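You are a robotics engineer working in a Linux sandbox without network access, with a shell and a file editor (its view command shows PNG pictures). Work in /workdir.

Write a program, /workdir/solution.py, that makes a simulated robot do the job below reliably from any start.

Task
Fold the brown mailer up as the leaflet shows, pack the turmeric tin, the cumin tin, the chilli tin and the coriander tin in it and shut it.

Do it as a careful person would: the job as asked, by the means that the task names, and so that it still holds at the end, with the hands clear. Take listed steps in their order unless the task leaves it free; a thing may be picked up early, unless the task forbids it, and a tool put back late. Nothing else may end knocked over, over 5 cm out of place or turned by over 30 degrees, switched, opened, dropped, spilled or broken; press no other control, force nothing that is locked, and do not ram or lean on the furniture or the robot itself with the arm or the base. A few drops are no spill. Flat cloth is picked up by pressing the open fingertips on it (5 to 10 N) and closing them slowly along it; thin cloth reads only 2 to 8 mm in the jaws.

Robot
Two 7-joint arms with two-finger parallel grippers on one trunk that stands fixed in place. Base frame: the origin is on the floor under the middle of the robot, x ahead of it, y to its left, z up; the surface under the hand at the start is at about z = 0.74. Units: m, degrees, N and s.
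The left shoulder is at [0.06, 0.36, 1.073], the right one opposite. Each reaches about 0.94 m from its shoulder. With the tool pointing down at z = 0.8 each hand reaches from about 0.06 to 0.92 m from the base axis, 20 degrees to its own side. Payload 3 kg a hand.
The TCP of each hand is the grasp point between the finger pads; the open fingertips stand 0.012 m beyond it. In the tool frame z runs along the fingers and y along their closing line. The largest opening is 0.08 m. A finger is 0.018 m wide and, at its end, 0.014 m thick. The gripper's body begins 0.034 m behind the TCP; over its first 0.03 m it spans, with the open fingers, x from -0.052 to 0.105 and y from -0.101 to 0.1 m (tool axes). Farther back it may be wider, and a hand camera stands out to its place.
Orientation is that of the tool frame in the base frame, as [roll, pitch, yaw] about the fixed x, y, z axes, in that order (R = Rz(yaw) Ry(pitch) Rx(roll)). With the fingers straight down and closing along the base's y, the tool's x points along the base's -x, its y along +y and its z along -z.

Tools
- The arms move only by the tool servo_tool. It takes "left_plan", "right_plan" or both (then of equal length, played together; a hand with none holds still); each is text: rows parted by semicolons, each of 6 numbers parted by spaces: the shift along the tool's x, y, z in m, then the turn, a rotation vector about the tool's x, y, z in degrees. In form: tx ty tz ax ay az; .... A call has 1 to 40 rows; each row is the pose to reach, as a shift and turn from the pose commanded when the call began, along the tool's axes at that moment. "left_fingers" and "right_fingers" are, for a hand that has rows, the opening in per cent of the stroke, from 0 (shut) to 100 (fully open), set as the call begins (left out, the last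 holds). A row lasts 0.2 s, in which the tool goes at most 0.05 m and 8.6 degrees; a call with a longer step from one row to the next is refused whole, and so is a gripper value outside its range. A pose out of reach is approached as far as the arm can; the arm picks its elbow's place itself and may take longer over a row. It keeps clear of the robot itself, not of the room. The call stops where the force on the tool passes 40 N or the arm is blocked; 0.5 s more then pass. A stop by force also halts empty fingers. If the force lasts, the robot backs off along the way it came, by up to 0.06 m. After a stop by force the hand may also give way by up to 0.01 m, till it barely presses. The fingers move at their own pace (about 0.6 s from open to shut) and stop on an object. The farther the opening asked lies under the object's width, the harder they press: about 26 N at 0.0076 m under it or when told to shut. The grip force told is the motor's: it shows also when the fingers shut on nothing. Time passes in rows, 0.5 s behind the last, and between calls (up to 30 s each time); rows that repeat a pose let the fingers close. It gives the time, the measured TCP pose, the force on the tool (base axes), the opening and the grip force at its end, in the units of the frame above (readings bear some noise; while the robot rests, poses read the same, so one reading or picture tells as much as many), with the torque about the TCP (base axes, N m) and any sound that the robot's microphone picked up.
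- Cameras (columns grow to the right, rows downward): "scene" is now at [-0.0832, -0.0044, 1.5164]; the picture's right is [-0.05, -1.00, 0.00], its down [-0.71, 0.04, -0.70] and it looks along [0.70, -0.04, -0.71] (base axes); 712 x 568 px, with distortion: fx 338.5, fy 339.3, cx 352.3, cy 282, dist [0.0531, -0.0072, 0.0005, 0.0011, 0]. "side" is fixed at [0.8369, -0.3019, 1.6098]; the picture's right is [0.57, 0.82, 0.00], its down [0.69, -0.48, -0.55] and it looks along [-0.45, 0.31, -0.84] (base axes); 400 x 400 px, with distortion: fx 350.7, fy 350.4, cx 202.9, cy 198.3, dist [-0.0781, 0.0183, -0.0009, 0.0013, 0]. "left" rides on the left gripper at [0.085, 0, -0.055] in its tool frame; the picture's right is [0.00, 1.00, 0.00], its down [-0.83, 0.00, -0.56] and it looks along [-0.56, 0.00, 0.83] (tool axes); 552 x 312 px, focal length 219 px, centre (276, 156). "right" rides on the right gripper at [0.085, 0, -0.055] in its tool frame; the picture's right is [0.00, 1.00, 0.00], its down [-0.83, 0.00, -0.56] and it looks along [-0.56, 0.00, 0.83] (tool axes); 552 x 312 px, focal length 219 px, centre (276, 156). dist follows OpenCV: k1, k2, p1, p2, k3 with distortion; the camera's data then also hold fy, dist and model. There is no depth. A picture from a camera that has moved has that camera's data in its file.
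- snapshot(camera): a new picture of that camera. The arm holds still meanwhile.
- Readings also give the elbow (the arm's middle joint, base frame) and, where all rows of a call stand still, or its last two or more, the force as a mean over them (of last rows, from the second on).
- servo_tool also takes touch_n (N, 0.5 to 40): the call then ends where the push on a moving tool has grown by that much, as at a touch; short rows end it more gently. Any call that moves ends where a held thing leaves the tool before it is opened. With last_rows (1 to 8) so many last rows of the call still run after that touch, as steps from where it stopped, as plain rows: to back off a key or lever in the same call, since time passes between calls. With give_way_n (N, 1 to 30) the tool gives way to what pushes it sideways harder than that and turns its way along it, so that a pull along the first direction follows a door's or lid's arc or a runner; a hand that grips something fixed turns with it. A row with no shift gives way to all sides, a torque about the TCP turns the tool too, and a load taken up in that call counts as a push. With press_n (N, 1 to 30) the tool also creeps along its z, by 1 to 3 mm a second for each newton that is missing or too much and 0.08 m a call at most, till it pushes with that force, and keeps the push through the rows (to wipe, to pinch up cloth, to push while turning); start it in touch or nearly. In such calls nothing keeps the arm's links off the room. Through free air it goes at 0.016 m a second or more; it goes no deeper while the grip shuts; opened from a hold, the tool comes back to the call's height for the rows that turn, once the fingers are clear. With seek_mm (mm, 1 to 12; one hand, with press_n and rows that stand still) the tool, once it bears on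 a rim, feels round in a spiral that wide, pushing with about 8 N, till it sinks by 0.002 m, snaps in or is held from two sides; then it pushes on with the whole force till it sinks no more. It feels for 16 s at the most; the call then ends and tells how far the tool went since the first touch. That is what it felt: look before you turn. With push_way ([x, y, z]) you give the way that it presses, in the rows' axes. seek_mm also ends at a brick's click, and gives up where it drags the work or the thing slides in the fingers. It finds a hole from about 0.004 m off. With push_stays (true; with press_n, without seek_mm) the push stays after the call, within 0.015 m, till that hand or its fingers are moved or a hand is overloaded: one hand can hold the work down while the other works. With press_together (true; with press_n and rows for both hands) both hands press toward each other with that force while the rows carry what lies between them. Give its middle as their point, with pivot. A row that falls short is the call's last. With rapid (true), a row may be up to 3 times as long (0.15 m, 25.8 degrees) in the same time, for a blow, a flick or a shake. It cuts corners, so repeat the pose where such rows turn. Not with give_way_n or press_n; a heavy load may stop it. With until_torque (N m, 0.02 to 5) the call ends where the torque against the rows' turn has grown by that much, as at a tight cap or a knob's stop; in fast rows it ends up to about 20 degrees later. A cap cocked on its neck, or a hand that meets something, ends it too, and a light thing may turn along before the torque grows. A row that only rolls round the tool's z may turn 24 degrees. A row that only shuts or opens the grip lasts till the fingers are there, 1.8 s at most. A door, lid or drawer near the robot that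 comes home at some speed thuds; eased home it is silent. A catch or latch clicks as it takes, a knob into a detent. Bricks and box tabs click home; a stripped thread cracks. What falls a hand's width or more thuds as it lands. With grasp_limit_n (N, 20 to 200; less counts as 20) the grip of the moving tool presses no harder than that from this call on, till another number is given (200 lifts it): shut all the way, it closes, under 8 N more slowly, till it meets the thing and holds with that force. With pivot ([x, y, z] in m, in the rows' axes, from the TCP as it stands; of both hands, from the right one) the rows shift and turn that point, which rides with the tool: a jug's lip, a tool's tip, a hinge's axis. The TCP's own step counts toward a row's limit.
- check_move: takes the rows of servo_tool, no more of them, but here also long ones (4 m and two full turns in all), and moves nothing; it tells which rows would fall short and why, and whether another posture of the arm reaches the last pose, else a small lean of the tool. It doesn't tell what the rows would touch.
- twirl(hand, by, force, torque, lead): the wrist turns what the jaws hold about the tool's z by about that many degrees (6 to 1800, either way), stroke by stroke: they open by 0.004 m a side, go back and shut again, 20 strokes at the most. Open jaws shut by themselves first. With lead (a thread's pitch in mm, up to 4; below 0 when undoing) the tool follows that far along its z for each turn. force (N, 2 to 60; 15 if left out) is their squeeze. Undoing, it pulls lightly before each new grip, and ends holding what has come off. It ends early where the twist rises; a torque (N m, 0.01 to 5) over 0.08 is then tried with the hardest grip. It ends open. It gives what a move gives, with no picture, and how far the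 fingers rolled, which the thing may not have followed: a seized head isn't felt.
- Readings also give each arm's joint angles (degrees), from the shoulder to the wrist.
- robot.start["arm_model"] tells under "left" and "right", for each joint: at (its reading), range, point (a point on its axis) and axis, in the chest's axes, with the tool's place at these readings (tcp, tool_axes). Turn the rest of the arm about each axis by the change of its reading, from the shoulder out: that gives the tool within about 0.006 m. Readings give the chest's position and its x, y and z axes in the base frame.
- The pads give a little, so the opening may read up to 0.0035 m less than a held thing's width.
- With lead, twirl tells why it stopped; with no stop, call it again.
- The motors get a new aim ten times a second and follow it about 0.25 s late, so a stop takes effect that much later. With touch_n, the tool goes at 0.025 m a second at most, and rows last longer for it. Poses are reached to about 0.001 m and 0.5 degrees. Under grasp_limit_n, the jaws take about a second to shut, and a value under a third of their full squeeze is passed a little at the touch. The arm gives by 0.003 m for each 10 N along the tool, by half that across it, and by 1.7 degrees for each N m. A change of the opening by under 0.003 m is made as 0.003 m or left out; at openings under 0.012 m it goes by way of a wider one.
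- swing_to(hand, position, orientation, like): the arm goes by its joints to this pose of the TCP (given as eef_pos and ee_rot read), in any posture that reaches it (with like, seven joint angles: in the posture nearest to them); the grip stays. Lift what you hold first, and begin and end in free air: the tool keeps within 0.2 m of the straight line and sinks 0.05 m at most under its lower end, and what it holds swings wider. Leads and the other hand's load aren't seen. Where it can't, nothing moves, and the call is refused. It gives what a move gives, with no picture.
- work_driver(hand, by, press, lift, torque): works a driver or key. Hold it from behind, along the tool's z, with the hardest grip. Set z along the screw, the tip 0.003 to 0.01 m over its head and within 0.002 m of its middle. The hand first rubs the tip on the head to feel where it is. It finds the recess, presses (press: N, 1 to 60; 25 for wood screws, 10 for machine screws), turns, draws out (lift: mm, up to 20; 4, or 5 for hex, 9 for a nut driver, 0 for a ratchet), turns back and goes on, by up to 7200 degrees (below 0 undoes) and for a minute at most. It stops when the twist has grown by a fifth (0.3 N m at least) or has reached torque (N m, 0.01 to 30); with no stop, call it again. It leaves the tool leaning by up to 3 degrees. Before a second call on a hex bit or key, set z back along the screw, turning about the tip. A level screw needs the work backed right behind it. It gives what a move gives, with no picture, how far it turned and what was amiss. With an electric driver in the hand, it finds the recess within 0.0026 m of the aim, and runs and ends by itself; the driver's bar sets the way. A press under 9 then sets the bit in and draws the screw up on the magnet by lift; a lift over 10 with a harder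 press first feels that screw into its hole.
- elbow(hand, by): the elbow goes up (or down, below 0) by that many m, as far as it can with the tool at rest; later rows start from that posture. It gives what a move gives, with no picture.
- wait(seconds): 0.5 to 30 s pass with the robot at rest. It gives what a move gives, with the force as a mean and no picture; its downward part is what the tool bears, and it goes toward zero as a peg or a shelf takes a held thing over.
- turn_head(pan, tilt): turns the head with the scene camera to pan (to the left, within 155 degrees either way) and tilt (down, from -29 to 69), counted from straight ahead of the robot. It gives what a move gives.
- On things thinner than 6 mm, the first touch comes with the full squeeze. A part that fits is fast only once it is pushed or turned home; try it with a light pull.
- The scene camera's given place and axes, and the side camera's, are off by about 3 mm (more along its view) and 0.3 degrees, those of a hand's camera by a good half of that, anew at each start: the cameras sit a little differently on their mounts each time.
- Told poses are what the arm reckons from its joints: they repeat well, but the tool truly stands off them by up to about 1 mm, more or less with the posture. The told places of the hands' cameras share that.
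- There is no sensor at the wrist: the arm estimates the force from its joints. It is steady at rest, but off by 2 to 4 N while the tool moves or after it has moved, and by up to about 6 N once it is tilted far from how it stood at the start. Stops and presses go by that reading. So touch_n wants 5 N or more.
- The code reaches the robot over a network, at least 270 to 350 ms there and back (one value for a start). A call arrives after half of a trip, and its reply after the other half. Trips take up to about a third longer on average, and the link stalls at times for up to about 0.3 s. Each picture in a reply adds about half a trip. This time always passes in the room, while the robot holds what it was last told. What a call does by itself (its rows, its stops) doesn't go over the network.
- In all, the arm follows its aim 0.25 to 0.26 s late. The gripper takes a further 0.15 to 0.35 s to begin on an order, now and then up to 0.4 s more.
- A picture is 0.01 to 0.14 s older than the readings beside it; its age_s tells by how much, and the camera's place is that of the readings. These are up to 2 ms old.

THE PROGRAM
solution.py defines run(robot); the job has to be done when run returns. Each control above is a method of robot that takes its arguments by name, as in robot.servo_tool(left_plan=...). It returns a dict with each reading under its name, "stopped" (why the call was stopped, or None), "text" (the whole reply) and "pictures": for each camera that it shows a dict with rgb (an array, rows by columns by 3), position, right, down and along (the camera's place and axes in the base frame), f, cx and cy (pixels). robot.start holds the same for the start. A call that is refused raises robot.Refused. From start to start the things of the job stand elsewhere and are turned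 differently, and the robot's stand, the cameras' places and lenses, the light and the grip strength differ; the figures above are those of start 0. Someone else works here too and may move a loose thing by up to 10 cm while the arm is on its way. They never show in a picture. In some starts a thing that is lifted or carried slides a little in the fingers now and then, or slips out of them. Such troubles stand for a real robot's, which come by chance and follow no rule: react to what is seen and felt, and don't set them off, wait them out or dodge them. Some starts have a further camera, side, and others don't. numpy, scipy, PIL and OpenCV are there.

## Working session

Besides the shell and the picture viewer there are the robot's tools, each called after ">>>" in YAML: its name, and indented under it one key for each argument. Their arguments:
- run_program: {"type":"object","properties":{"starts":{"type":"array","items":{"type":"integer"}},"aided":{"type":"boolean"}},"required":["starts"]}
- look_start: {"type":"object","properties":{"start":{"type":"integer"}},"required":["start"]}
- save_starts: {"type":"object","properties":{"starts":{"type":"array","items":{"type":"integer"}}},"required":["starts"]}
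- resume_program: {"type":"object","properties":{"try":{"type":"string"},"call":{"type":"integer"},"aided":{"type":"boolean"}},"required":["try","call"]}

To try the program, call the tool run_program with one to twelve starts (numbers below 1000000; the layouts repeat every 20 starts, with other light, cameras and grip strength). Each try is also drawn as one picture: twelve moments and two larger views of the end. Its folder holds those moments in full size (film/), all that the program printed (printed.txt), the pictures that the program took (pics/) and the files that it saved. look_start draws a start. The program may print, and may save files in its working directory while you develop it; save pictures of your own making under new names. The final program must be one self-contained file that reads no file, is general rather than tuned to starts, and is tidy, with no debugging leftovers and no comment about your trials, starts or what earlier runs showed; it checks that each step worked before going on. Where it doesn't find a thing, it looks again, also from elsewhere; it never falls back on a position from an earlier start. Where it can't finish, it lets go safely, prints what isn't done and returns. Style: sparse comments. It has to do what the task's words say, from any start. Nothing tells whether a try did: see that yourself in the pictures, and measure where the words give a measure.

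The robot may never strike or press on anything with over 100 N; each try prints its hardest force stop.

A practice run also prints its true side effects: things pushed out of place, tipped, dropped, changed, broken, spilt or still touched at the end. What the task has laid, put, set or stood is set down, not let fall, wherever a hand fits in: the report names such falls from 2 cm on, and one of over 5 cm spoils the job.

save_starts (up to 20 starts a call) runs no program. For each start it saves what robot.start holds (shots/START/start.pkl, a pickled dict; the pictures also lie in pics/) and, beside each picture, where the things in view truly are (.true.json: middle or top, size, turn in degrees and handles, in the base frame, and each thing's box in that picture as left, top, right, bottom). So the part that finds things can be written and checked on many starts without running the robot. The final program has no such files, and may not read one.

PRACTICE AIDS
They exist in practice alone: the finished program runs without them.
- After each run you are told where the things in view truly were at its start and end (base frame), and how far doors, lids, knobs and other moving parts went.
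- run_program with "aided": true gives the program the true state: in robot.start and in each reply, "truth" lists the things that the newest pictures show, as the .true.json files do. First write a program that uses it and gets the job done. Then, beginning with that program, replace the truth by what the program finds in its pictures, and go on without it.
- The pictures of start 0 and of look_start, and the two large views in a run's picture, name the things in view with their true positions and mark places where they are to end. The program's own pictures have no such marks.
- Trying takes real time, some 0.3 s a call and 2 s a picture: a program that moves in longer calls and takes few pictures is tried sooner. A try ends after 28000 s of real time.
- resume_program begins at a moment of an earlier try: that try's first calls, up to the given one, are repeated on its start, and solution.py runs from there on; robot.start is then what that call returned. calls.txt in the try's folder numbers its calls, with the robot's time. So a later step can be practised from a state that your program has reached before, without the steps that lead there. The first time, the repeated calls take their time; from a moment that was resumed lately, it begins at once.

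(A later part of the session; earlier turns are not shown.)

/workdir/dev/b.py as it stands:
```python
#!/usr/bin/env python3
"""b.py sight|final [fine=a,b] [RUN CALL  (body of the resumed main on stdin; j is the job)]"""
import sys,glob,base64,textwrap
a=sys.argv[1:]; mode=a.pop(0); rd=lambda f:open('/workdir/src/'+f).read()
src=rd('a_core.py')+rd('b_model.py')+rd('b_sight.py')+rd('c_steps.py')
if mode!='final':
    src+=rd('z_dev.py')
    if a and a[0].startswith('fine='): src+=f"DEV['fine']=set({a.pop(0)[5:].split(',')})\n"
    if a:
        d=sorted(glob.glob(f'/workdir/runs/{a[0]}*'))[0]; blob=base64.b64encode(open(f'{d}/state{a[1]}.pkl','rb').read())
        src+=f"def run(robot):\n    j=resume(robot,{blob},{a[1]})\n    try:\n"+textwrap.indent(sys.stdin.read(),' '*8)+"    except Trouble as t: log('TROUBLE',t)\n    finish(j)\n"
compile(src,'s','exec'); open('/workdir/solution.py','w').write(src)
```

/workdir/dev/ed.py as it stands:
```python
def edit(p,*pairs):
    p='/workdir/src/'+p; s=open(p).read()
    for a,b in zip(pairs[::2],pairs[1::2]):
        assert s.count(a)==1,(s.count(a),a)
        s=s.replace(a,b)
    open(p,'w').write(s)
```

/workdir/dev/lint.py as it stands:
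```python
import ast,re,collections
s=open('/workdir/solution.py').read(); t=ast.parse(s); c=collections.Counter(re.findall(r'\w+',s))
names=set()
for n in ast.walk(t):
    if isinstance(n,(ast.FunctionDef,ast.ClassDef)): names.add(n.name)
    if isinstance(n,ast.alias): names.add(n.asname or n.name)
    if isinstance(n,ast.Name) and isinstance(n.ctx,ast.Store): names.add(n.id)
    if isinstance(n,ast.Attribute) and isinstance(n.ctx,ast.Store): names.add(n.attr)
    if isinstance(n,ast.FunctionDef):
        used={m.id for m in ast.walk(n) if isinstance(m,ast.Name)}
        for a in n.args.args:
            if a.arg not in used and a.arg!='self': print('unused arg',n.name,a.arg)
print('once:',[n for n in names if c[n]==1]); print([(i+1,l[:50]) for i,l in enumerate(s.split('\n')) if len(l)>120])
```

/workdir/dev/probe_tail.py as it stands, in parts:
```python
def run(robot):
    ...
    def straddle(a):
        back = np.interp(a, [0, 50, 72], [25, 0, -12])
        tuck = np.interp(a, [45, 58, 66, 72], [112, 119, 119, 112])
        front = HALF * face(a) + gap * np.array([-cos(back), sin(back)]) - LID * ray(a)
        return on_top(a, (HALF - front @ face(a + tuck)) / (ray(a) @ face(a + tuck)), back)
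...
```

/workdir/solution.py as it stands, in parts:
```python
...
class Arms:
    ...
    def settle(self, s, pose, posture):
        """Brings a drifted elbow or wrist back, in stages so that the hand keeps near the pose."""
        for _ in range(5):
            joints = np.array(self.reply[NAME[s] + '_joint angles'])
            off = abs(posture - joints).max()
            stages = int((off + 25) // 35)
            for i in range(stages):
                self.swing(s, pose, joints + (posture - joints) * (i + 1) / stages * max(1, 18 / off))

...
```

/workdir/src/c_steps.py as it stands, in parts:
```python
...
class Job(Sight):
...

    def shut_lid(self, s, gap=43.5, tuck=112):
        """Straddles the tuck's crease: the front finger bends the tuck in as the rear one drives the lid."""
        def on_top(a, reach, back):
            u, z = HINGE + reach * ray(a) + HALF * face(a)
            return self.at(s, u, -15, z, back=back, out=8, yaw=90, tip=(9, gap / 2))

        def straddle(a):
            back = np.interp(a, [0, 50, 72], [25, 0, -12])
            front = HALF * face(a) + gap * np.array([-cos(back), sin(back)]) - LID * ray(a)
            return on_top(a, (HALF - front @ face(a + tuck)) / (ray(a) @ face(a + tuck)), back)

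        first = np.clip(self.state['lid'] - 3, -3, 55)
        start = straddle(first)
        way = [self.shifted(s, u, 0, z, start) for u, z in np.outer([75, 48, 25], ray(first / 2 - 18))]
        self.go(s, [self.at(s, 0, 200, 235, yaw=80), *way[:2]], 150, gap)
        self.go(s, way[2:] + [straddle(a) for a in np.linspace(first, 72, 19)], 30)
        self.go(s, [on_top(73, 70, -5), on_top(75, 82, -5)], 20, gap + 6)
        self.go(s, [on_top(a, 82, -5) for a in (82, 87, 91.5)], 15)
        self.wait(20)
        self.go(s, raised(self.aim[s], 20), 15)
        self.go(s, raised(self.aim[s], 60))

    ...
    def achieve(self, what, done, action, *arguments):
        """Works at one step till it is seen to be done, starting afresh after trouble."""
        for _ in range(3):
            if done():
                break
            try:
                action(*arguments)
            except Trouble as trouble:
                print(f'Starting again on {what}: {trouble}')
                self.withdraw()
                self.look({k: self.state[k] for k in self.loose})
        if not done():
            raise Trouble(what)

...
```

>>> resume_program:
  try: "079_start2004"
  call: 503
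  aided: true

```text
start 2004: the program ran to its end; ended at 1119 s after 13 calls; force stops 0; side effects: kit right side is still touched; kit right roll is still touched; picture: runs/083_start2004/film.png
truly, at the start (base frame, m): brown mailer middle [0.402, 0.088, 0.741], turned -113.0 degrees; turmeric tin middle [0.572, 0.368, 0.753], turned -122.0 degrees; brown mailer inside top [0.406, 0.086, 0.743], turned -113.0 degrees; cumin tin middle [0.619, 0.251, 0.753], turned -28.0 degrees; chilli tin middle [0.557, -0.293, 0.753], turned 26.0 degrees; coriander tin middle [0.582, -0.162, 0.753], turned 177.0 degrees; brown mailer left inner wall middle [0.475, 0.255, 0.741], turned to 0.0 degrees (shut 90.0, open 0.0); brown mailer left wall top middle [0.463, 0.227, 0.741], turned to 0.0 degrees (shut 90.0, open 0.0); brown mailer left outer wall middle [0.45, 0.199, 0.741], turned to -0.0 degrees (shut 90.0, open 0.0); brown mailer left front ear middle [0.374, 0.224, 0.741], turned to -0.0 degrees (shut 90.0, open 0.0); brown mailer left back ear middle [0.521, 0.16, 0.741], turned to 0.0 degrees (shut 90.0, open 0.0); brown mailer right lid wing middle [0.511, -0.07, 0.741], turned to 0.0 degrees (shut 90.0, open 0.0); brown mailer tuck flap middle [0.621, -0.007, 0.741], turned to -0.0 degrees (shut 90.0, open 0.0); leaflet middle [0.781, 0.02, 0.887], turned -90.0 degrees; brown mailer left lid wing middle [0.592, 0.117, 0.741], turned to 0.0 degrees (shut 90.0, open 0.0); brown mailer right back ear middle [0.431, -0.048, 0.741], turned to 0.0 degrees (shut 90.0, open 0.0)
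truly, at the end (base frame, m): brown mailer middle [0.509, 0.005, 0.741], turned -88.0 degrees; turmeric tin middle [0.489, 0.034, 0.756], turned -89.0 degrees; brown mailer inside top [0.513, 0.005, 0.743], turned -88.0 degrees; cumin tin middle [0.534, 0.038, 0.756], turned 13.0 degrees; chilli tin middle [0.491, -0.025, 0.756], turned -2.0 degrees; coriander tin middle [0.537, -0.022, 0.756], turned 126.0 degrees; brown mailer right wall top middle [0.513, -0.086, 0.796], turned to 90.6 degrees (shut 90.0, open 0.0); brown mailer right lid wing middle [0.513, -0.078, 0.776], turned to 88.8 degrees (shut 90.0, open 0.0); brown mailer right outer wall middle [0.513, -0.089, 0.769], turned to 89.5 degrees (shut 90.0, open 0.0); brown mailer right inner wall middle [0.513, -0.082, 0.769], turned to 88.7 degrees (shut 90.0, open 0.0); brown mailer right front ear middle [0.482, -0.087, 0.768], turned to 89.5 degrees (shut 90.0, open 0.0); brown mailer lid middle [0.51, 0.005, 0.796], turned to 90.2 degrees (shut 90.0, open 0.0); brown mailer tuck flap middle [0.458, 0.002, 0.771], turned to 89.4 degrees (shut 90.0, open 0.0); brown mailer front wall middle [0.455, 0.002, 0.769], turned to 89.3 degrees (shut 90.0, open 0.0); brown mailer back wall middle [0.563, 0.007, 0.769], turned to 90.8 degrees (shut 90.0, open 0.0); brown mailer left wall top middle [0.506, 0.095, 0.796], turned to 91.1 degrees (shut 90.0, open 0.0)
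truly, parts that move: brown mailer left inner wall turns from 90 (shut) to 0 (open) degrees: 0 at the start, 0 to 0 on the way, 0 at the end; brown mailer left wall top turns from 90 (shut) to 0 (open) degrees: 0 at the start, 0 to 91.1 on the way, 91.1 at the end; brown mailer left outer wall turns from 90 (shut) to 0 (open) degrees: -0 at the start, -0 to -0 on the way, -0 at the end; brown mailer left front ear turns from 90 (shut) to 0 (open) degrees: -0 at the start, -0 to -0 on the way, -0 at the end; brown mailer left back ear turns from 90 (shut) to 0 (open) degrees: 0 at the start, 0 to 0 on the way, 0 at the end; brown mailer right lid wing turns from 90 (shut) to 0 (open) degrees: 0 at the start, 0 to 88.8 on the way, 88.8 at the end; brown mailer tuck flap turns from 90 (shut) to 0 (open) degrees: -0 at the start, -0 to 111.6 on the way, 89.4 at the end; brown mailer left lid wing turns from 90 (shut) to 0 (open) degrees: 0 at the start, 0 to 88.8 on the way, 88.8 at the end
[507.2   4.6 740. ] 1.9
s [-2. -1.  1.] [-4. -2. 18.] [0.455, 0.563] 1.3 54.9 89.5 84.4 87.7 [ 11.2 187.9] 
55.0 [-3.  1.  8.] [-3. -2. 17.] [0.455, 0.563] 53.3 111.4 90.8 87.8 87.8 [-42.4  71.4] 
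60.0 [-5.  0.  8.] [-3. -2. 17.] [0.455, 0.563] 58.4 111.6 90.0 87.9 87.9 [-43.2  62.7] 
64.0 [-6.  1.  8.] [-3. -2. 18.] [0.455, 0.563] 63.8 110.7 89.4 88.0 88.0 [-44.2  53.6] 
68.0 [-2.  0.  6.] [-3. -2. 18.] [0.455, 0.563] 67.4 108.9 89.9 88.2 88.2 [-45.3  47.5] 
72.0 [-3. -0.  5.] [-3. -2. 18.] [0.455, 0.563] 69.8 107.2 91.0 88.3 88.3 [-46.3  43.4] 
top [-1.  0.  1.] [-3. -2. 18.] [0.455, 0.563] 73.5 101.5 91.4 88.5 88.4 [-50.2  37.1] 
home [-0.  0.  3.] [-3. -2. 18.] [0.455, 0.563] 90.1 89.5 91.3 88.8 88.8 [-50.5   7. ] 
up [-1.  0. -1.] [-2. -2. 16.] [0.455, 0.563] 90.2 89.3 91.3 nan 88.8 [-50.6   6.8] 
later [-1.  1. -2.] [-2. -2. 17.] [0.455, 0.563] 90.2 89.4 90.8 nan 88.8 [-50.5   6.8]
```

```bash
cd /workdir && sed -i 's/\[112, 119, 119, 112\]/[112, 131, 131, 120]/; s/^    j.wait(30); j.wait(30); j.go(s, raised(j.aim\[s\], 5)); show(.later.)/    j.go(R, j.shifted(R, v=30, z=50)); j.wait(30); j.wait(30); j.go(s, raised(j.aim[s], 5)); show("later")/' dev/probe_tail.py && cat dev/final_v1.py dev/probe_tail.py > solution.py && tail -2 solution.py
```

```text
    j.wait(20); j.go(s, raised(j.aim[s], 20), 15); j.go(s, raised(j.aim[s], 60)); show('up')
    j.go(R, j.shifted(R, v=30, z=50)); j.wait(30); j.wait(30); j.go(s, raised(j.aim[s], 5)); show("later")
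```

>>> resume_program:
  try: "079_start2004"
  call: 503
  aided: true

```text
start 2004: the program ran to its end; ended at 1121 s after 14 calls; force stops 0; side effects: none; picture: runs/084_start2004/film.png
truly, at the start (base frame, m): brown mailer middle [0.402, 0.088, 0.741], turned -113.0 degrees; turmeric tin middle [0.572, 0.368, 0.753], turned -122.0 degrees; brown mailer inside top [0.406, 0.086, 0.743], turned -113.0 degrees; cumin tin middle [0.619, 0.251, 0.753], turned -28.0 degrees; chilli tin middle [0.557, -0.293, 0.753], turned 26.0 degrees; coriander tin middle [0.582, -0.162, 0.753], turned 177.0 degrees; brown mailer left inner wall middle [0.475, 0.255, 0.741], turned to 0.0 degrees (shut 90.0, open 0.0); brown mailer left wall top middle [0.463, 0.227, 0.741], turned to 0.0 degrees (shut 90.0, open 0.0); brown mailer left outer wall middle [0.45, 0.199, 0.741], turned to -0.0 degrees (shut 90.0, open 0.0); brown mailer left front ear middle [0.374, 0.224, 0.741], turned to -0.0 degrees (shut 90.0, open 0.0); brown mailer left back ear middle [0.521, 0.16, 0.741], turned to 0.0 degrees (shut 90.0, open 0.0); brown mailer right lid wing middle [0.511, -0.07, 0.741], turned to 0.0 degrees (shut 90.0, open 0.0); brown mailer tuck flap middle [0.621, -0.007, 0.741], turned to -0.0 degrees (shut 90.0, open 0.0); leaflet middle [0.781, 0.02, 0.887], turned -90.0 degrees; brown mailer left lid wing middle [0.592, 0.117, 0.741], turned to 0.0 degrees (shut 90.0, open 0.0); brown mailer right back ear middle [0.431, -0.048, 0.741], turned to 0.0 degrees (shut 90.0, open 0.0)
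truly, at the end (base frame, m): brown mailer middle [0.492, 0.01, 0.741], turned -78.0 degrees; turmeric tin middle [0.466, 0.036, 0.756], turned -80.0 degrees; cumin tin middle [0.51, 0.047, 0.756], turned 23.0 degrees; chilli tin middle [0.479, -0.022, 0.756], turned 8.0 degrees; coriander tin middle [0.524, -0.011, 0.756], turned 135.0 degrees; brown mailer right wall top middle [0.511, -0.078, 0.796], turned to 90.6 degrees (shut 90.0, open 0.0); brown mailer right outer wall middle [0.511, -0.081, 0.769], turned to 89.5 degrees (shut 90.0, open 0.0); brown mailer right lid wing middle [0.509, -0.07, 0.775], turned to 88.8 degrees (shut 90.0, open 0.0); brown mailer right front ear middle [0.481, -0.084, 0.768], turned to 89.5 degrees (shut 90.0, open 0.0); brown mailer right inner wall middle [0.51, -0.074, 0.769], turned to 88.7 degrees (shut 90.0, open 0.0); brown mailer lid middle [0.492, 0.011, 0.795], turned to 90.7 degrees (shut 90.0, open 0.0); brown mailer tuck flap middle [0.442, 0.0, 0.769], turned to 88.9 degrees (shut 90.0, open 0.0); brown mailer front wall middle [0.439, -0.001, 0.769], turned to 89.1 degrees (shut 90.0, open 0.0); brown mailer left wall top middle [0.473, 0.099, 0.796], turned to 91.1 degrees (shut 90.0, open 0.0); brown mailer back wall middle [0.544, 0.022, 0.769], turned to 91.3 degrees (shut 90.0, open 0.0); brown mailer left lid wing middle [0.475, 0.091, 0.775], turned to 88.8 degrees (shut 90.0, open 0.0)
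truly, parts that move: brown mailer left inner wall turns from 90 (shut) to 0 (open) degrees: 0 at the start, 0 to 0 on the way, 0 at the end; brown mailer left wall top turns from 90 (shut) to 0 (open) degrees: 0 at the start, 0 to 91.1 on the way, 91.1 at the end; brown mailer left outer wall turns from 90 (shut) to 0 (open) degrees: -0 at the start, -0 to -0 on the way, -0 at the end; brown mailer left front ear turns from 90 (shut) to 0 (open) degrees: -0 at the start, -0 to -0 on the way, -0 at the end; brown mailer left back ear turns from 90 (shut) to 0 (open) degrees: 0 at the start, 0 to 0 on the way, 0 at the end; brown mailer right lid wing turns from 90 (shut) to 0 (open) degrees: 0 at the start, 0 to 88.8 on the way, 88.8 at the end; brown mailer tuck flap turns from 90 (shut) to 0 (open) degrees: -0 at the start, -0 to 125.2 on the way, 88.9 at the end; brown mailer left lid wing turns from 90 (shut) to 0 (open) degrees: 0 at the start, 0 to 88.8 on the way, 88.8 at the end
[507.2   4.6 740. ] 1.9
s [-2. -1.  1.] [-4. -2. 18.] [0.455, 0.563] 1.3 54.9 89.5 84.4 87.7 [ 11.2 187.9] 
55.0 [-4.  2. 10.] [-3. -2. 18.] [0.455, 0.563] 53.0 121.2 90.8 87.8 87.8 [-34.1  70.3] 
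60.0 [-6.  3.  8.] [-4. -3. 19.] [0.455, 0.563] 57.8 124.5 90.0 87.9 87.9 [-32.2  62.9] 
64.0 [-5.  3.  9.] [-3. -2. 17.] [0.455, 0.563] 61.5 125.2 89.7 88.0 88.0 [-31.8  57.4] 
68.0 [-0.  2.  6.] [-3. -2. 18.] [0.455, 0.563] 63.5 124.1 91.1 88.1 88.1 [-32.7  54.3] 
72.0 [5. 1. 5.] [-3. -2. 17.] [0.455, 0.563] 67.3 121.5 91.4 88.2 88.2 [-34.6  48.1] 
top [0. 2. 3.] [-1. -1. 15.] [0.439, 0.545] 70.1 102.8 91.4 88.3 88.3 [-50.   43.1] 
home [-3.  2.  3.] [-1. -2. 15.] [0.439, 0.545] 90.5 89.1 91.4 88.8 88.8 [-50.5   6.3] 
up [-1.  1. -0.] [-1. -2. 14.] [0.439, 0.545] 90.7 88.9 91.3 nan 88.8 [-50.5   5.9] 
later [-2.  0. -0.] [-2. -1. -1.] [0.439, 0.545] 90.7 88.9 91.3 nan 88.8 [-50.5   5.9]
```

```bash
cd /workdir && python3 - <<'EOF'
import sys; sys.path.insert(0,'dev')
from ed import edit
edit('c_steps.py',
 "def shut_lid(self, s, gap=43.5, tuck=112):", "def shut_lid(self, s, gap=43.5):",
 "            back = np.interp(a, [0, 50, 72], [25, 0, -12])\n", "            back = np.interp(a, [0, 50, 72], [25, 0, -12])\n            tuck = np.interp(a, [45, 58, 66, 72], [112, 118, 118, 112])\n",
 "        for _ in range(3):\n            if done():", "        for _ in range(5):\n            if done():")
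EOF
python3 dev/b.py final && python3 dev/lint.py; diff solution.py dev/final_v1.py; cp solution.py dev/final_v2.py
```

```text
once: ['run']
[]
1288c1288
<     def shut_lid(self, s, gap=43.5):
---
>     def shut_lid(self, s, gap=43.5, tuck=112):
1296d1295
<             tuck = np.interp(a, [45, 58, 66, 72], [112, 118, 118, 112])
1341c1340
<         for _ in range(5):
---
>         for _ in range(3):
```

>>> run_program:
  starts: [11004,12006,13000,14001,15003,16009,17012,18014,19017,20018]

```text
start 11004: the program ran to its end; ended at 1163 s after 535 calls; force stops 0; side effects: none; picture: runs/085_start11004/film.png
truly, at the start (base frame, m): brown mailer middle [0.403, 0.087, 0.741], turned -113.0 degrees; turmeric tin middle [0.572, 0.368, 0.753], turned -123.0 degrees; brown mailer inside top [0.406, 0.086, 0.743], turned -113.0 degrees; cumin tin middle [0.619, 0.25, 0.753], turned -28.0 degrees; chilli tin middle [0.557, -0.293, 0.753], turned 26.0 degrees; coriander tin middle [0.582, -0.162, 0.753], turned 177.0 degrees; leaflet middle [0.781, 0.02, 0.887], turned -90.0 degrees; brown mailer left inner wall middle [0.475, 0.255, 0.741], turned to 0.0 degrees (shut 90.0, open 0.0); brown mailer tuck flap middle [0.621, -0.007, 0.741], turned to -0.0 degrees (shut 90.0, open 0.0); brown mailer left wall top middle [0.463, 0.227, 0.741], turned to 0.0 degrees (shut 90.0, open 0.0); brown mailer right lid wing middle [0.511, -0.071, 0.741], turned to 0.0 degrees (shut 90.0, open 0.0); brown mailer left outer wall middle [0.451, 0.198, 0.741], turned to -0.0 degrees (shut 90.0, open 0.0); brown mailer left back ear middle [0.521, 0.16, 0.741], turned to 0.0 degrees (shut 90.0, open 0.0); brown mailer lid middle [0.551, 0.023, 0.741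], turned to -0.0 degrees (shut 90.0, open 0.0); brown mailer left front ear middle [0.374, 0.223, 0.741], turned to -0.0 degrees (shut 90.0, open 0.0); leaflet middle [0.931, -0.225, 0.885], turned 90.0 degrees
truly, at the end (base frame, m): brown mailer middle [0.505, 0.001, 0.741], turned -88.0 degrees; turmeric tin middle [0.485, 0.031, 0.756], turned -90.0 degrees; brown mailer inside top [0.509, 0.001, 0.743], turned -88.0 degrees; cumin tin middle [0.529, 0.033, 0.756], turned 14.0 degrees; chilli tin middle [0.488, -0.028, 0.756], turned -2.0 degrees; coriander tin middle [0.531, -0.025, 0.756], turned 126.0 degrees; brown mailer left wall top middle [0.501, 0.091, 0.797], turned to 90.5 degrees (shut 90.0, open 0.0); brown mailer right wall top middle [0.509, -0.089, 0.797], turned to 89.9 degrees (shut 90.0, open 0.0); brown mailer left outer wall middle [0.501, 0.094, 0.769], turned to 89.5 degrees (shut 90.0, open 0.0); brown mailer left back ear middle [0.531, 0.092, 0.767], turned to 89.5 degrees (shut 90.0, open 0.0); brown mailer right outer wall middle [0.509, -0.092, 0.769], turned to 89.5 degrees (shut 90.0, open 0.0); brown mailer left lid wing middle [0.501, 0.083, 0.776], turned to 88.8 degrees (shut 90.0, open 0.0); brown mailer left inner wall middle [0.501, 0.087, 0.769], turned to 88.8 degrees (shut 90.0, open 0.0); brown mailer right back ear middle [0.538, -0.088, 0.767], turned to 89.5 degrees (shut 90.0, open 0.0); brown mailer right lid wing middle [0.508, -0.081, 0.776], turned to 88.8 degrees (shut 90.0, open 0.0); brown mailer right inner wall middle [0.508, -0.085, 0.77], turned to 89.3 degrees (shut 90.0, open 0.0)
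truly, parts that move: brown mailer left inner wall turns from 90 (shut) to 0 (open) degrees: 0 at the start, 0 to 104.5 on the way, 88.8 at the end; brown mailer tuck flap turns from 90 (shut) to 0 (open) degrees: -0 at the start, -1.7 to 113.9 on the way, 90.2 at the end; brown mailer left wall top turns from 90 (shut) to 0 (open) degrees: 0 at the start, -0.1 to 98.9 on the way, 90.5 at the end; brown mailer right lid wing turns from 90 (shut) to 0 (open) degrees: 0 at the start, -0.1 to 163.8 on the way, 88.8 at the end; brown mailer left outer wall turns from 90 (shut) to 0 (open) degrees: -0 at the start, -0.1 to 90.5 on the way, 89.5 at the end; brown mailer left back ear turns from 90 (shut) to 0 (open) degrees: 0 at the start, -3.8 to 126 on the way, 89.5 at the end; brown mailer lid turns from 90 (shut) to 0 (open) degrees: -0 at the start, -1.1 to 89.4 on the way, 89.4 at the end; brown mailer left front ear turns from 90 (shut) to 0 (open) degrees: -0 at the start, -17.9 to 159.1 on the way, 89.5 at the end

start 12006: the program ran to its end; ended at 1086 s after 510 calls; force stops 0; side effects: none; picture: runs/085_start12006/film.png
truly, at the start (base frame, m): brown mailer middle [0.38, -0.076, 0.741], turned -113.0 degrees; turmeric tin middle [0.514, 0.264, 0.753], turned -75.0 degrees; brown mailer inside top [0.384, -0.078, 0.743], turned -113.0 degrees; cumin tin middle [0.578, 0.197, 0.753], turned -108.0 degrees; chilli tin middle [0.354, -0.324, 0.753], turned -56.0 degrees; coriander tin middle [0.632, -0.281, 0.753], turned -102.0 degrees; brown mailer left inner wall middle [0.45, 0.092, 0.741], turned to 0.0 degrees (shut 90.0, open 0.0); brown mailer tuck flap middle [0.6, -0.168, 0.741], turned to -0.0 degrees (shut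 90.0, open 0.0); brown mailer right lid wing middle [0.491, -0.233, 0.741], turned to 0.0 degrees (shut 90.0, open 0.0); brown mailer left wall top middle [0.439, 0.064, 0.741], turned to 0.0 degrees (shut 90.0, open 0.0); brown mailer left outer wall middle [0.427, 0.035, 0.741], turned to -0.0 degrees (shut 90.0, open 0.0); brown mailer left back ear middle [0.498, -0.002, 0.741], turned to 0.0 degrees (shut 90.0, open 0.0); leaflet middle [0.731, -0.03, 0.887], turned -90.0 degrees; brown mailer lid middle [0.53, -0.138, 0.741], turned to -0.0 degrees (shut 90.0, open 0.0); leaflet middle [0.882, -0.275, 0.885], turned 90.0 degrees; brown mailer left front ear middle [0.35, 0.059, 0.741], turned to -0.0 degrees (shut 90.0, open 0.0)
truly, at the end (base frame, m): brown mailer middle [0.482, 0.002, 0.741], turned -88.0 degrees; turmeric tin middle [0.461, 0.031, 0.756], turned -42.0 degrees; brown mailer inside top [0.486, 0.002, 0.743], turned -88.0 degrees; cumin tin middle [0.507, 0.034, 0.756], turned -53.0 degrees; chilli tin middle [0.465, -0.029, 0.756], turned -84.0 degrees; coriander tin middle [0.509, -0.026, 0.756], turned -121.0 degrees; brown mailer left wall top middle [0.479, 0.092, 0.796], turned to 90.6 degrees (shut 90.0, open 0.0); brown mailer right wall top middle [0.486, -0.088, 0.796], turned to 90.7 degrees (shut 90.0, open 0.0); brown mailer left back ear middle [0.509, 0.093, 0.767], turned to 89.5 degrees (shut 90.0, open 0.0); brown mailer left outer wall middle [0.479, 0.096, 0.769], turned to 89.5 degrees (shut 90.0, open 0.0); brown mailer right outer wall middle [0.486, -0.091, 0.769], turned to 89.5 degrees (shut 90.0, open 0.0); brown mailer left inner wall middle [0.479, 0.088, 0.769], turned to 88.7 degrees (shut 90.0, open 0.0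); brown mailer left lid wing middle [0.479, 0.084, 0.775], turned to 88.8 degrees (shut 90.0, open 0.0); brown mailer right back ear middle [0.516, -0.087, 0.767], turned to 89.5 degrees (shut 90.0, open 0.0); brown mailer right inner wall middle [0.486, -0.084, 0.769], turned to 88.6 degrees (shut 90.0, open 0.0); brown mailer right lid wing middle [0.486, -0.08, 0.775], turned to 88.8 degrees (shut 90.0, open 0.0)
truly, parts that move: brown mailer left inner wall turns from 90 (shut) to 0 (open) degrees: 0 at the start, 0 to 105.3 on the way, 88.7 at the end; brown mailer tuck flap turns from 90 (shut) to 0 (open) degrees: -0 at the start, -1.4 to 110.1 on the way, 89.4 at the end; brown mailer right lid wing turns from 90 (shut) to 0 (open) degrees: 0 at the start, 0 to 163.4 on the way, 88.8 at the end; brown mailer left wall top turns from 90 (shut) to 0 (open) degrees: 0 at the start, -0.1 to 99.2 on the way, 90.6 at the end; brown mailer left outer wall turns from 90 (shut) to 0 (open) degrees: -0 at the start, -0.5 to 90.5 on the way, 89.5 at the end; brown mailer left back ear turns from 90 (shut) to 0 (open) degrees: 0 at the start, -4 to 126 on the way, 89.5 at the end; brown mailer lid turns from 90 (shut) to 0 (open) degrees: -0 at the start, -0.5 to 90.2 on the way, 90.2 at the end; brown mailer left front ear turns from 90 (shut) to 0 (open) degrees: -0 at the start, -20 to 160.7 on the way, 89.5 at the end

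start 13000: the program ran to its end; ended at 1061 s after 512 calls; force stops 0; side effects: none; picture: runs/085_start13000/film.png
truly, at the start (base frame, m): brown mailer middle [0.42, 0.064, 0.741], turned -97.0 degrees; turmeric tin middle [0.405, 0.341, 0.753], turned -118.0 degrees; brown mailer inside top [0.424, 0.063, 0.743], turned -97.0 degrees; cumin tin middle [0.536, 0.339, 0.753], turned -164.0 degrees; chilli tin middle [0.635, -0.181, 0.753], turned -173.0 degrees; coriander tin middle [0.569, -0.312, 0.753], turned -176.0 degrees; brown mailer right back ear middle [0.486, -0.059, 0.741], turned to 0.0 degrees (shut 90.0, open 0.0); brown mailer right lid wing middle [0.568, -0.058, 0.741], turned to 0.0 degrees (shut 90.0, open 0.0); brown mailer right inner wall middle [0.397, -0.117, 0.741], turned to 0.0 degrees (shut 90.0, open 0.0); brown mailer right wall top middle [0.401, -0.087, 0.741], turned to 0.0 degrees (shut 90.0, open 0.0); brown mailer right outer wall middle [0.405, -0.056, 0.741], turned to -0.0 degrees (shut 90.0, open 0.0); brown mailer lid middle [0.58, 0.044, 0.741], turned to -0.0 degrees (shut 90.0, open 0.0); brown mailer back wall middle [0.501, 0.054, 0.741], turned to -0.0 degrees (shut 90.0, open 0.0); leaflet middle [0.779, 0.008, 0.887], turned -89.0 degrees; brown mailer right front ear middle [0.326, -0.039, 0.741], turned to -0.0 degrees (shut 90.0, open 0.0); brown mailer tuck flap middle [0.656, 0.034, 0.741], turned to -0.0 degrees (shut 90.0, open 0.0)
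truly, at the end (base frame, m): brown mailer middle [0.502, -0.001, 0.741], turned -88.0 degrees; turmeric tin middle [0.483, 0.03, 0.756], turned -78.0 degrees; brown mailer inside top [0.506, -0.001, 0.743], turned -88.0 degrees; cumin tin middle [0.527, 0.031, 0.756], turned -122.0 degrees; chilli tin middle [0.529, -0.031, 0.756], turned 135.0 degrees; coriander tin middle [0.484, -0.031, 0.756], turned 155.0 degrees; brown mailer right wall top middle [0.505, -0.091, 0.797], turned to 89.9 degrees (shut 90.0, open 0.0); brown mailer left wall top middle [0.499, 0.089, 0.797], turned to 90.2 degrees (shut 90.0, open 0.0); brown mailer right outer wall middle [0.505, -0.094, 0.769], turned to 89.5 degrees (shut 90.0, open 0.0); brown mailer left outer wall middle [0.499, 0.093, 0.769], turned to 89.5 degrees (shut 90.0, open 0.0); brown mailer left back ear middle [0.529, 0.09, 0.767], turned to 89.5 degrees (shut 90.0, open 0.0); brown mailer right back ear middle [0.535, -0.09, 0.767], turned to 89.5 degrees (shut 90.0, open 0.0); brown mailer right lid wing middle [0.504, -0.083, 0.776], turned to 88.8 degrees (shut 90.0, open 0.0); brown mailer right inner wall middle [0.505, -0.087, 0.77], turned to 89.3 degrees (shut 90.0, open 0.0); brown mailer right front ear middle [0.474, -0.092, 0.768], turned to 89.5 degrees (shut 90.0, open 0.0); brown mailer left inner wall middle [0.5, 0.085, 0.769], turned to 89.0 degrees (shut 90.0, open 0.0)
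truly, parts that move: brown mailer right back ear turns from 90 (shut) to 0 (open) degrees: 0 at the start, -1.2 to 126.2 on the way, 89.5 at the end; brown mailer right lid wing turns from 90 (shut) to 0 (open) degrees: 0 at the start, 0 to 164.6 on the way, 88.8 at the end; brown mailer right inner wall turns from 90 (shut) to 0 (open) degrees: 0 at the start, 0 to 110.5 on the way, 89.3 at the end; brown mailer right wall top turns from 90 (shut) to 0 (open) degrees: 0 at the start, 0 to 96 on the way, 89.9 at the end; brown mailer right outer wall turns from 90 (shut) to 0 (open) degrees: -0 at the start, -0 to 90.5 on the way, 89.5 at the end; brown mailer lid turns from 90 (shut) to 0 (open) degrees: -0 at the start, -0.5 to 89.4 on the way, 89.4 at the end; brown mailer back wall turns from 90 (shut) to 0 (open) degrees: -0 at the start, -0 to 91.4 on the way, 91.3 at the end; brown mailer right front ear turns from 90 (shut) to 0 (open) degrees: -0 at the start, -19.3 to 159.3 on the way, 89.5 at the end

start 14001: the program ran to its end; ended at 1114 s after 517 calls; force stops 0; side effects: none; picture: runs/085_start14001/film.png
truly, at the start (base frame, m): brown mailer middle [0.427, -0.111, 0.741], turned -103.0 degrees; turmeric tin middle [0.488, 0.155, 0.753], turned -29.0 degrees; brown mailer inside top [0.431, -0.112, 0.743], turned -103.0 degrees; cumin tin middle [0.599, 0.285, 0.753], turned -70.0 degrees; chilli tin middle [0.505, -0.33, 0.753], turned 70.0 degrees; coriander tin middle [0.74, -0.344, 0.753], turned -21.0 degrees; brown mailer right lid wing middle [0.563, -0.246, 0.741], turned to 0.0 degrees (shut 90.0, open 0.0); brown mailer right back ear middle [0.48, -0.24, 0.741], turned to 0.0 degrees (shut 90.0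, open 0.0); brown mailer left inner wall middle [0.467, 0.066, 0.741], turned to 0.0 degrees (shut 90.0, open 0.0); brown mailer right inner wall middle [0.387, -0.289, 0.741], turned to 0.0 degrees (shut 90.0, open 0.0); brown mailer lid middle [0.584, -0.147, 0.741], turned to -0.0 degrees (shut 90.0, open 0.0); brown mailer right wall top middle [0.393, -0.259, 0.741], turned to 0.0 degrees (shut 90.0, open 0.0); brown mailer tuck flap middle [0.659, -0.163, 0.741], turned to -0.0 degrees (shut 90.0, open 0.0); brown mailer left wall top middle [0.46, 0.037, 0.741], turned to 0.0 degrees (shut 90.0, open 0.0); brown mailer right outer wall middle [0.4, -0.229, 0.741], turned to -0.0 degrees (shut 90.0, open 0.0); brown mailer left back ear middle [0.53, -0.018, 0.741], turned to 0.0 degrees (shut 90.0, open 0.0)
truly, at the end (base frame, m): brown mailer middle [0.504, 0.001, 0.741], turned -89.0 degrees; turmeric tin middle [0.487, 0.031, 0.756], turned 1.0 degrees; brown mailer inside top [0.508, 0.001, 0.743], turned -89.0 degrees; cumin tin middle [0.531, 0.032, 0.756], turned -33.0 degrees; chilli tin middle [0.487, -0.028, 0.756], turned 41.0 degrees; coriander tin middle [0.534, -0.029, 0.756], turned -77.0 degrees; brown mailer left wall top middle [0.503, 0.091, 0.797], turned to 90.3 degrees (shut 90.0, open 0.0); brown mailer right wall top middle [0.505, -0.089, 0.797], turned to 90.2 degrees (shut 90.0, open 0.0); brown mailer left outer wall middle [0.503, 0.095, 0.769], turned to 89.5 degrees (shut 90.0, open 0.0); brown mailer right outer wall middle [0.505, -0.092, 0.769], turned to 89.5 degrees (shut 90.0, open 0.0); brown mailer left back ear middle [0.533, 0.092, 0.767], turned to 89.5 degrees (shut 90.0, open 0.0); brown mailer left lid wing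 middle [0.503, 0.084, 0.776], turned to 88.8 degrees (shut 90.0, open 0.0); brown mailer left inner wall middle [0.503, 0.088, 0.769], turned to 88.9 degrees (shut 90.0, open 0.0); brown mailer right back ear middle [0.535, -0.089, 0.767], turned to 89.5 degrees (shut 90.0, open 0.0); brown mailer right lid wing middle [0.505, -0.081, 0.776], turned to 88.8 degrees (shut 90.0, open 0.0); brown mailer right inner wall middle [0.505, -0.085, 0.769], turned to 89.0 degrees (shut 90.0, open 0.0)
truly, parts that move: brown mailer right lid wing turns from 90 (shut) to 0 (open) degrees: 0 at the start, -0.1 to 164.1 on the way, 88.8 at the end; brown mailer right back ear turns from 90 (shut) to 0 (open) degrees: 0 at the start, -1.2 to 124.8 on the way, 89.5 at the end; brown mailer left inner wall turns from 90 (shut) to 0 (open) degrees: 0 at the start, 0 to 109.6 on the way, 88.9 at the end; brown mailer right inner wall turns from 90 (shut) to 0 (open) degrees: 0 at the start, 0 to 109.2 on the way, 89 at the end; brown mailer lid turns from 90 (shut) to 0 (open) degrees: -0 at the start, -0.8 to 89.2 on the way, 89.2 at the end; brown mailer right wall top turns from 90 (shut) to 0 (open) degrees: 0 at the start, 0 to 94.4 on the way, 90.2 at the end; brown mailer tuck flap turns from 90 (shut) to 0 (open) degrees: -0 at the start, -1.6 to 113.3 on the way, 90.3 at the end; brown mailer left wall top turns from 90 (shut) to 0 (open) degrees: 0 at the start, -0.1 to 99.4 on the way, 90.3 at the end

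start 15003: the program ran to its end; ended at 1019 s after 486 calls; force stops 0; side effects: none; picture: runs/085_start15003/film.png
truly, at the start (base frame, m): brown mailer middle [0.397, 0.011, 0.741], turned -87.0 degrees; turmeric tin middle [0.555, 0.264, 0.753], turned 118.0 degrees; brown mailer inside top [0.401, 0.011, 0.743], turned -87.0 degrees; cumin tin middle [0.665, 0.342, 0.753], turned -86.0 degrees; chilli tin middle [0.583, -0.301, 0.753], turned -149.0 degrees; coriander tin middle [0.676, -0.28, 0.753], turned -151.0 degrees; brown mailer left back ear middle [0.472, 0.128, 0.741], turned to 0.0 degrees (shut 90.0, open 0.0); brown mailer left lid wing middle [0.555, 0.12, 0.741], turned to 0.0 degrees (shut 90.0, open 0.0); brown mailer left inner wall middle [0.389, 0.193, 0.741], turned to 0.0 degrees (shut 90.0, open 0.0); brown mailer left wall top middle [0.391, 0.162, 0.741], turned to 0.0 degrees (shut 90.0, open 0.0); brown mailer left outer wall middle [0.392, 0.132, 0.741], turned to -0.0 degrees (shut 90.0, open 0.0); brown mailer right lid wing middle [0.564, -0.084, 0.741], turned to 0.0 degrees (shut 90.0, open 0.0); brown mailer right back ear middle [0.482, -0.099, 0.741], turned to 0.0 degrees (shut 90.0, open 0.0); brown mailer right inner wall middle [0.405, -0.171, 0.741], turned to 0.0 degrees (shut 90.0, open 0.0); brown mailer lid middle [0.559, 0.018, 0.741], turned to -0.0 degrees (shut 90.0, open 0.0); brown mailer back wall middle [0.479, 0.014, 0.741], turned to -0.0 degrees (shut 90.0, open 0.0)
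truly, at the end (base frame, m): brown mailer middle [0.506, -0.003, 0.741], turned -88.0 degrees; turmeric tin middle [0.53, 0.026, 0.756], turned 126.0 degrees; brown mailer inside top [0.51, -0.003, 0.743], turned -88.0 degrees; cumin tin middle [0.486, 0.026, 0.756], turned -70.0 degrees; chilli tin middle [0.487, -0.033, 0.756], turned -174.0 degrees; coriander tin middle [0.533, -0.029, 0.756], turned 179.0 degrees; brown mailer right wall top middle [0.509, -0.093, 0.796], turned to 90.7 degrees (shut 90.0, open 0.0); brown mailer left wall top middle [0.503, 0.087, 0.797], turned to 90.5 degrees (shut 90.0, open 0.0); brown mailer right outer wall middle [0.509, -0.097, 0.769], turned to 89.5 degrees (shut 90.0, open 0.0); brown mailer right back ear middle [0.539, -0.092, 0.767], turned to 89.5 degrees (shut 90.0, open 0.0); brown mailer right lid wing middle [0.508, -0.085, 0.776], turned to 88.8 degrees (shut 90.0, open 0.0); brown mailer left outer wall middle [0.503, 0.09, 0.769], turned to 89.5 degrees (shut 90.0, open 0.0); brown mailer right inner wall middle [0.509, -0.089, 0.769], turned to 88.5 degrees (shut 90.0, open 0.0); brown mailer right front ear middle [0.478, -0.094, 0.768], turned to 89.5 degrees (shut 90.0, open 0.0); brown mailer left back ear middle [0.533, 0.088, 0.767], turned to 89.5 degrees (shut 90.0, open 0.0); brown mailer left lid wing middle [0.503, 0.079, 0.776], turned to 88.8 degrees (shut 90.0, open 0.0)
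truly, parts that move: brown mailer left back ear turns from 90 (shut) to 0 (open) degrees: 0 at the start, -3.8 to 125.7 on the way, 89.5 at the end; brown mailer left lid wing turns from 90 (shut) to 0 (open) degrees: 0 at the start, 0 to 172 on the way, 88.8 at the end; brown mailer left inner wall turns from 90 (shut) to 0 (open) degrees: 0 at the start, 0 to 108 on the way, 88.8 at the end; brown mailer left wall top turns from 90 (shut) to 0 (open) degrees: 0 at the start, -0.1 to 98.9 on the way, 90.5 at the end; brown mailer left outer wall turns from 90 (shut) to 0 (open) degrees: -0 at the start, -0.3 to 90.5 on the way, 89.5 at the end; brown mailer right lid wing turns from 90 (shut) to 0 (open) degrees: 0 at the start, -0.1 to 163.7 on the way, 88.8 at the end; brown mailer right back ear turns from 90 (shut) to 0 (open) degrees: 0 at the start, -1.2 to 126.3 on the way, 89.5 at the end; brown mailer right inner wall turns from 90 (shut) to 0 (open) degrees: 0 at the start, 0 to 111.5 on the way, 88.5 at the end

start 16009: the program ran to its end; ended at 1082 s after 514 calls; force stops 0; side effects: none; picture: runs/085_start16009/film.png
truly, at the start (base frame, m): brown mailer middle [0.376, -0.033, 0.741], turned -93.0 degrees; turmeric tin middle [0.501, 0.253, 0.753], turned 15.0 degrees; brown mailer inside top [0.38, -0.033, 0.743], turned -93.0 degrees; cumin tin middle [0.441, 0.323, 0.753], turned -22.0 degrees; chilli tin middle [0.611, -0.28, 0.753], turned 93.0 degrees; coriander tin middle [0.36, -0.298, 0.753], turned 11.0 degrees; leaflet middle [0.724, -0.015, 0.887], turned -89.0 degrees; brown mailer right lid wing middle [0.532, -0.144, 0.741], turned to 0.0 degrees (shut 90.0, open 0.0); brown mailer tuck flap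 middle [0.613, -0.047, 0.741], turned to -0.0 degrees (shut 90.0, open 0.0); leaflet middle [0.882, -0.275, 0.885], turned 90.0 degrees; brown mailer right back ear middle [0.449, -0.151, 0.741], turned to 0.0 degrees (shut 90.0, open 0.0); brown mailer left lid wing middle [0.544, 0.06, 0.741], turned to 0.0 degrees (shut 90.0, open 0.0); brown mailer lid middle [0.537, -0.042, 0.741], turned to -0.0 degrees (shut 90.0, open 0.0); brown mailer left back ear middle [0.463, 0.076, 0.741], turned to 0.0 degrees (shut 90.0, open 0.0); brown mailer left inner wall middle [0.387, 0.149, 0.741], turned to 0.0 degrees (shut 90.0, open 0.0); brown mailer left wall top middle [0.385, 0.119, 0.741], turned to 0.0 degrees (shut 90.0, open 0.0)
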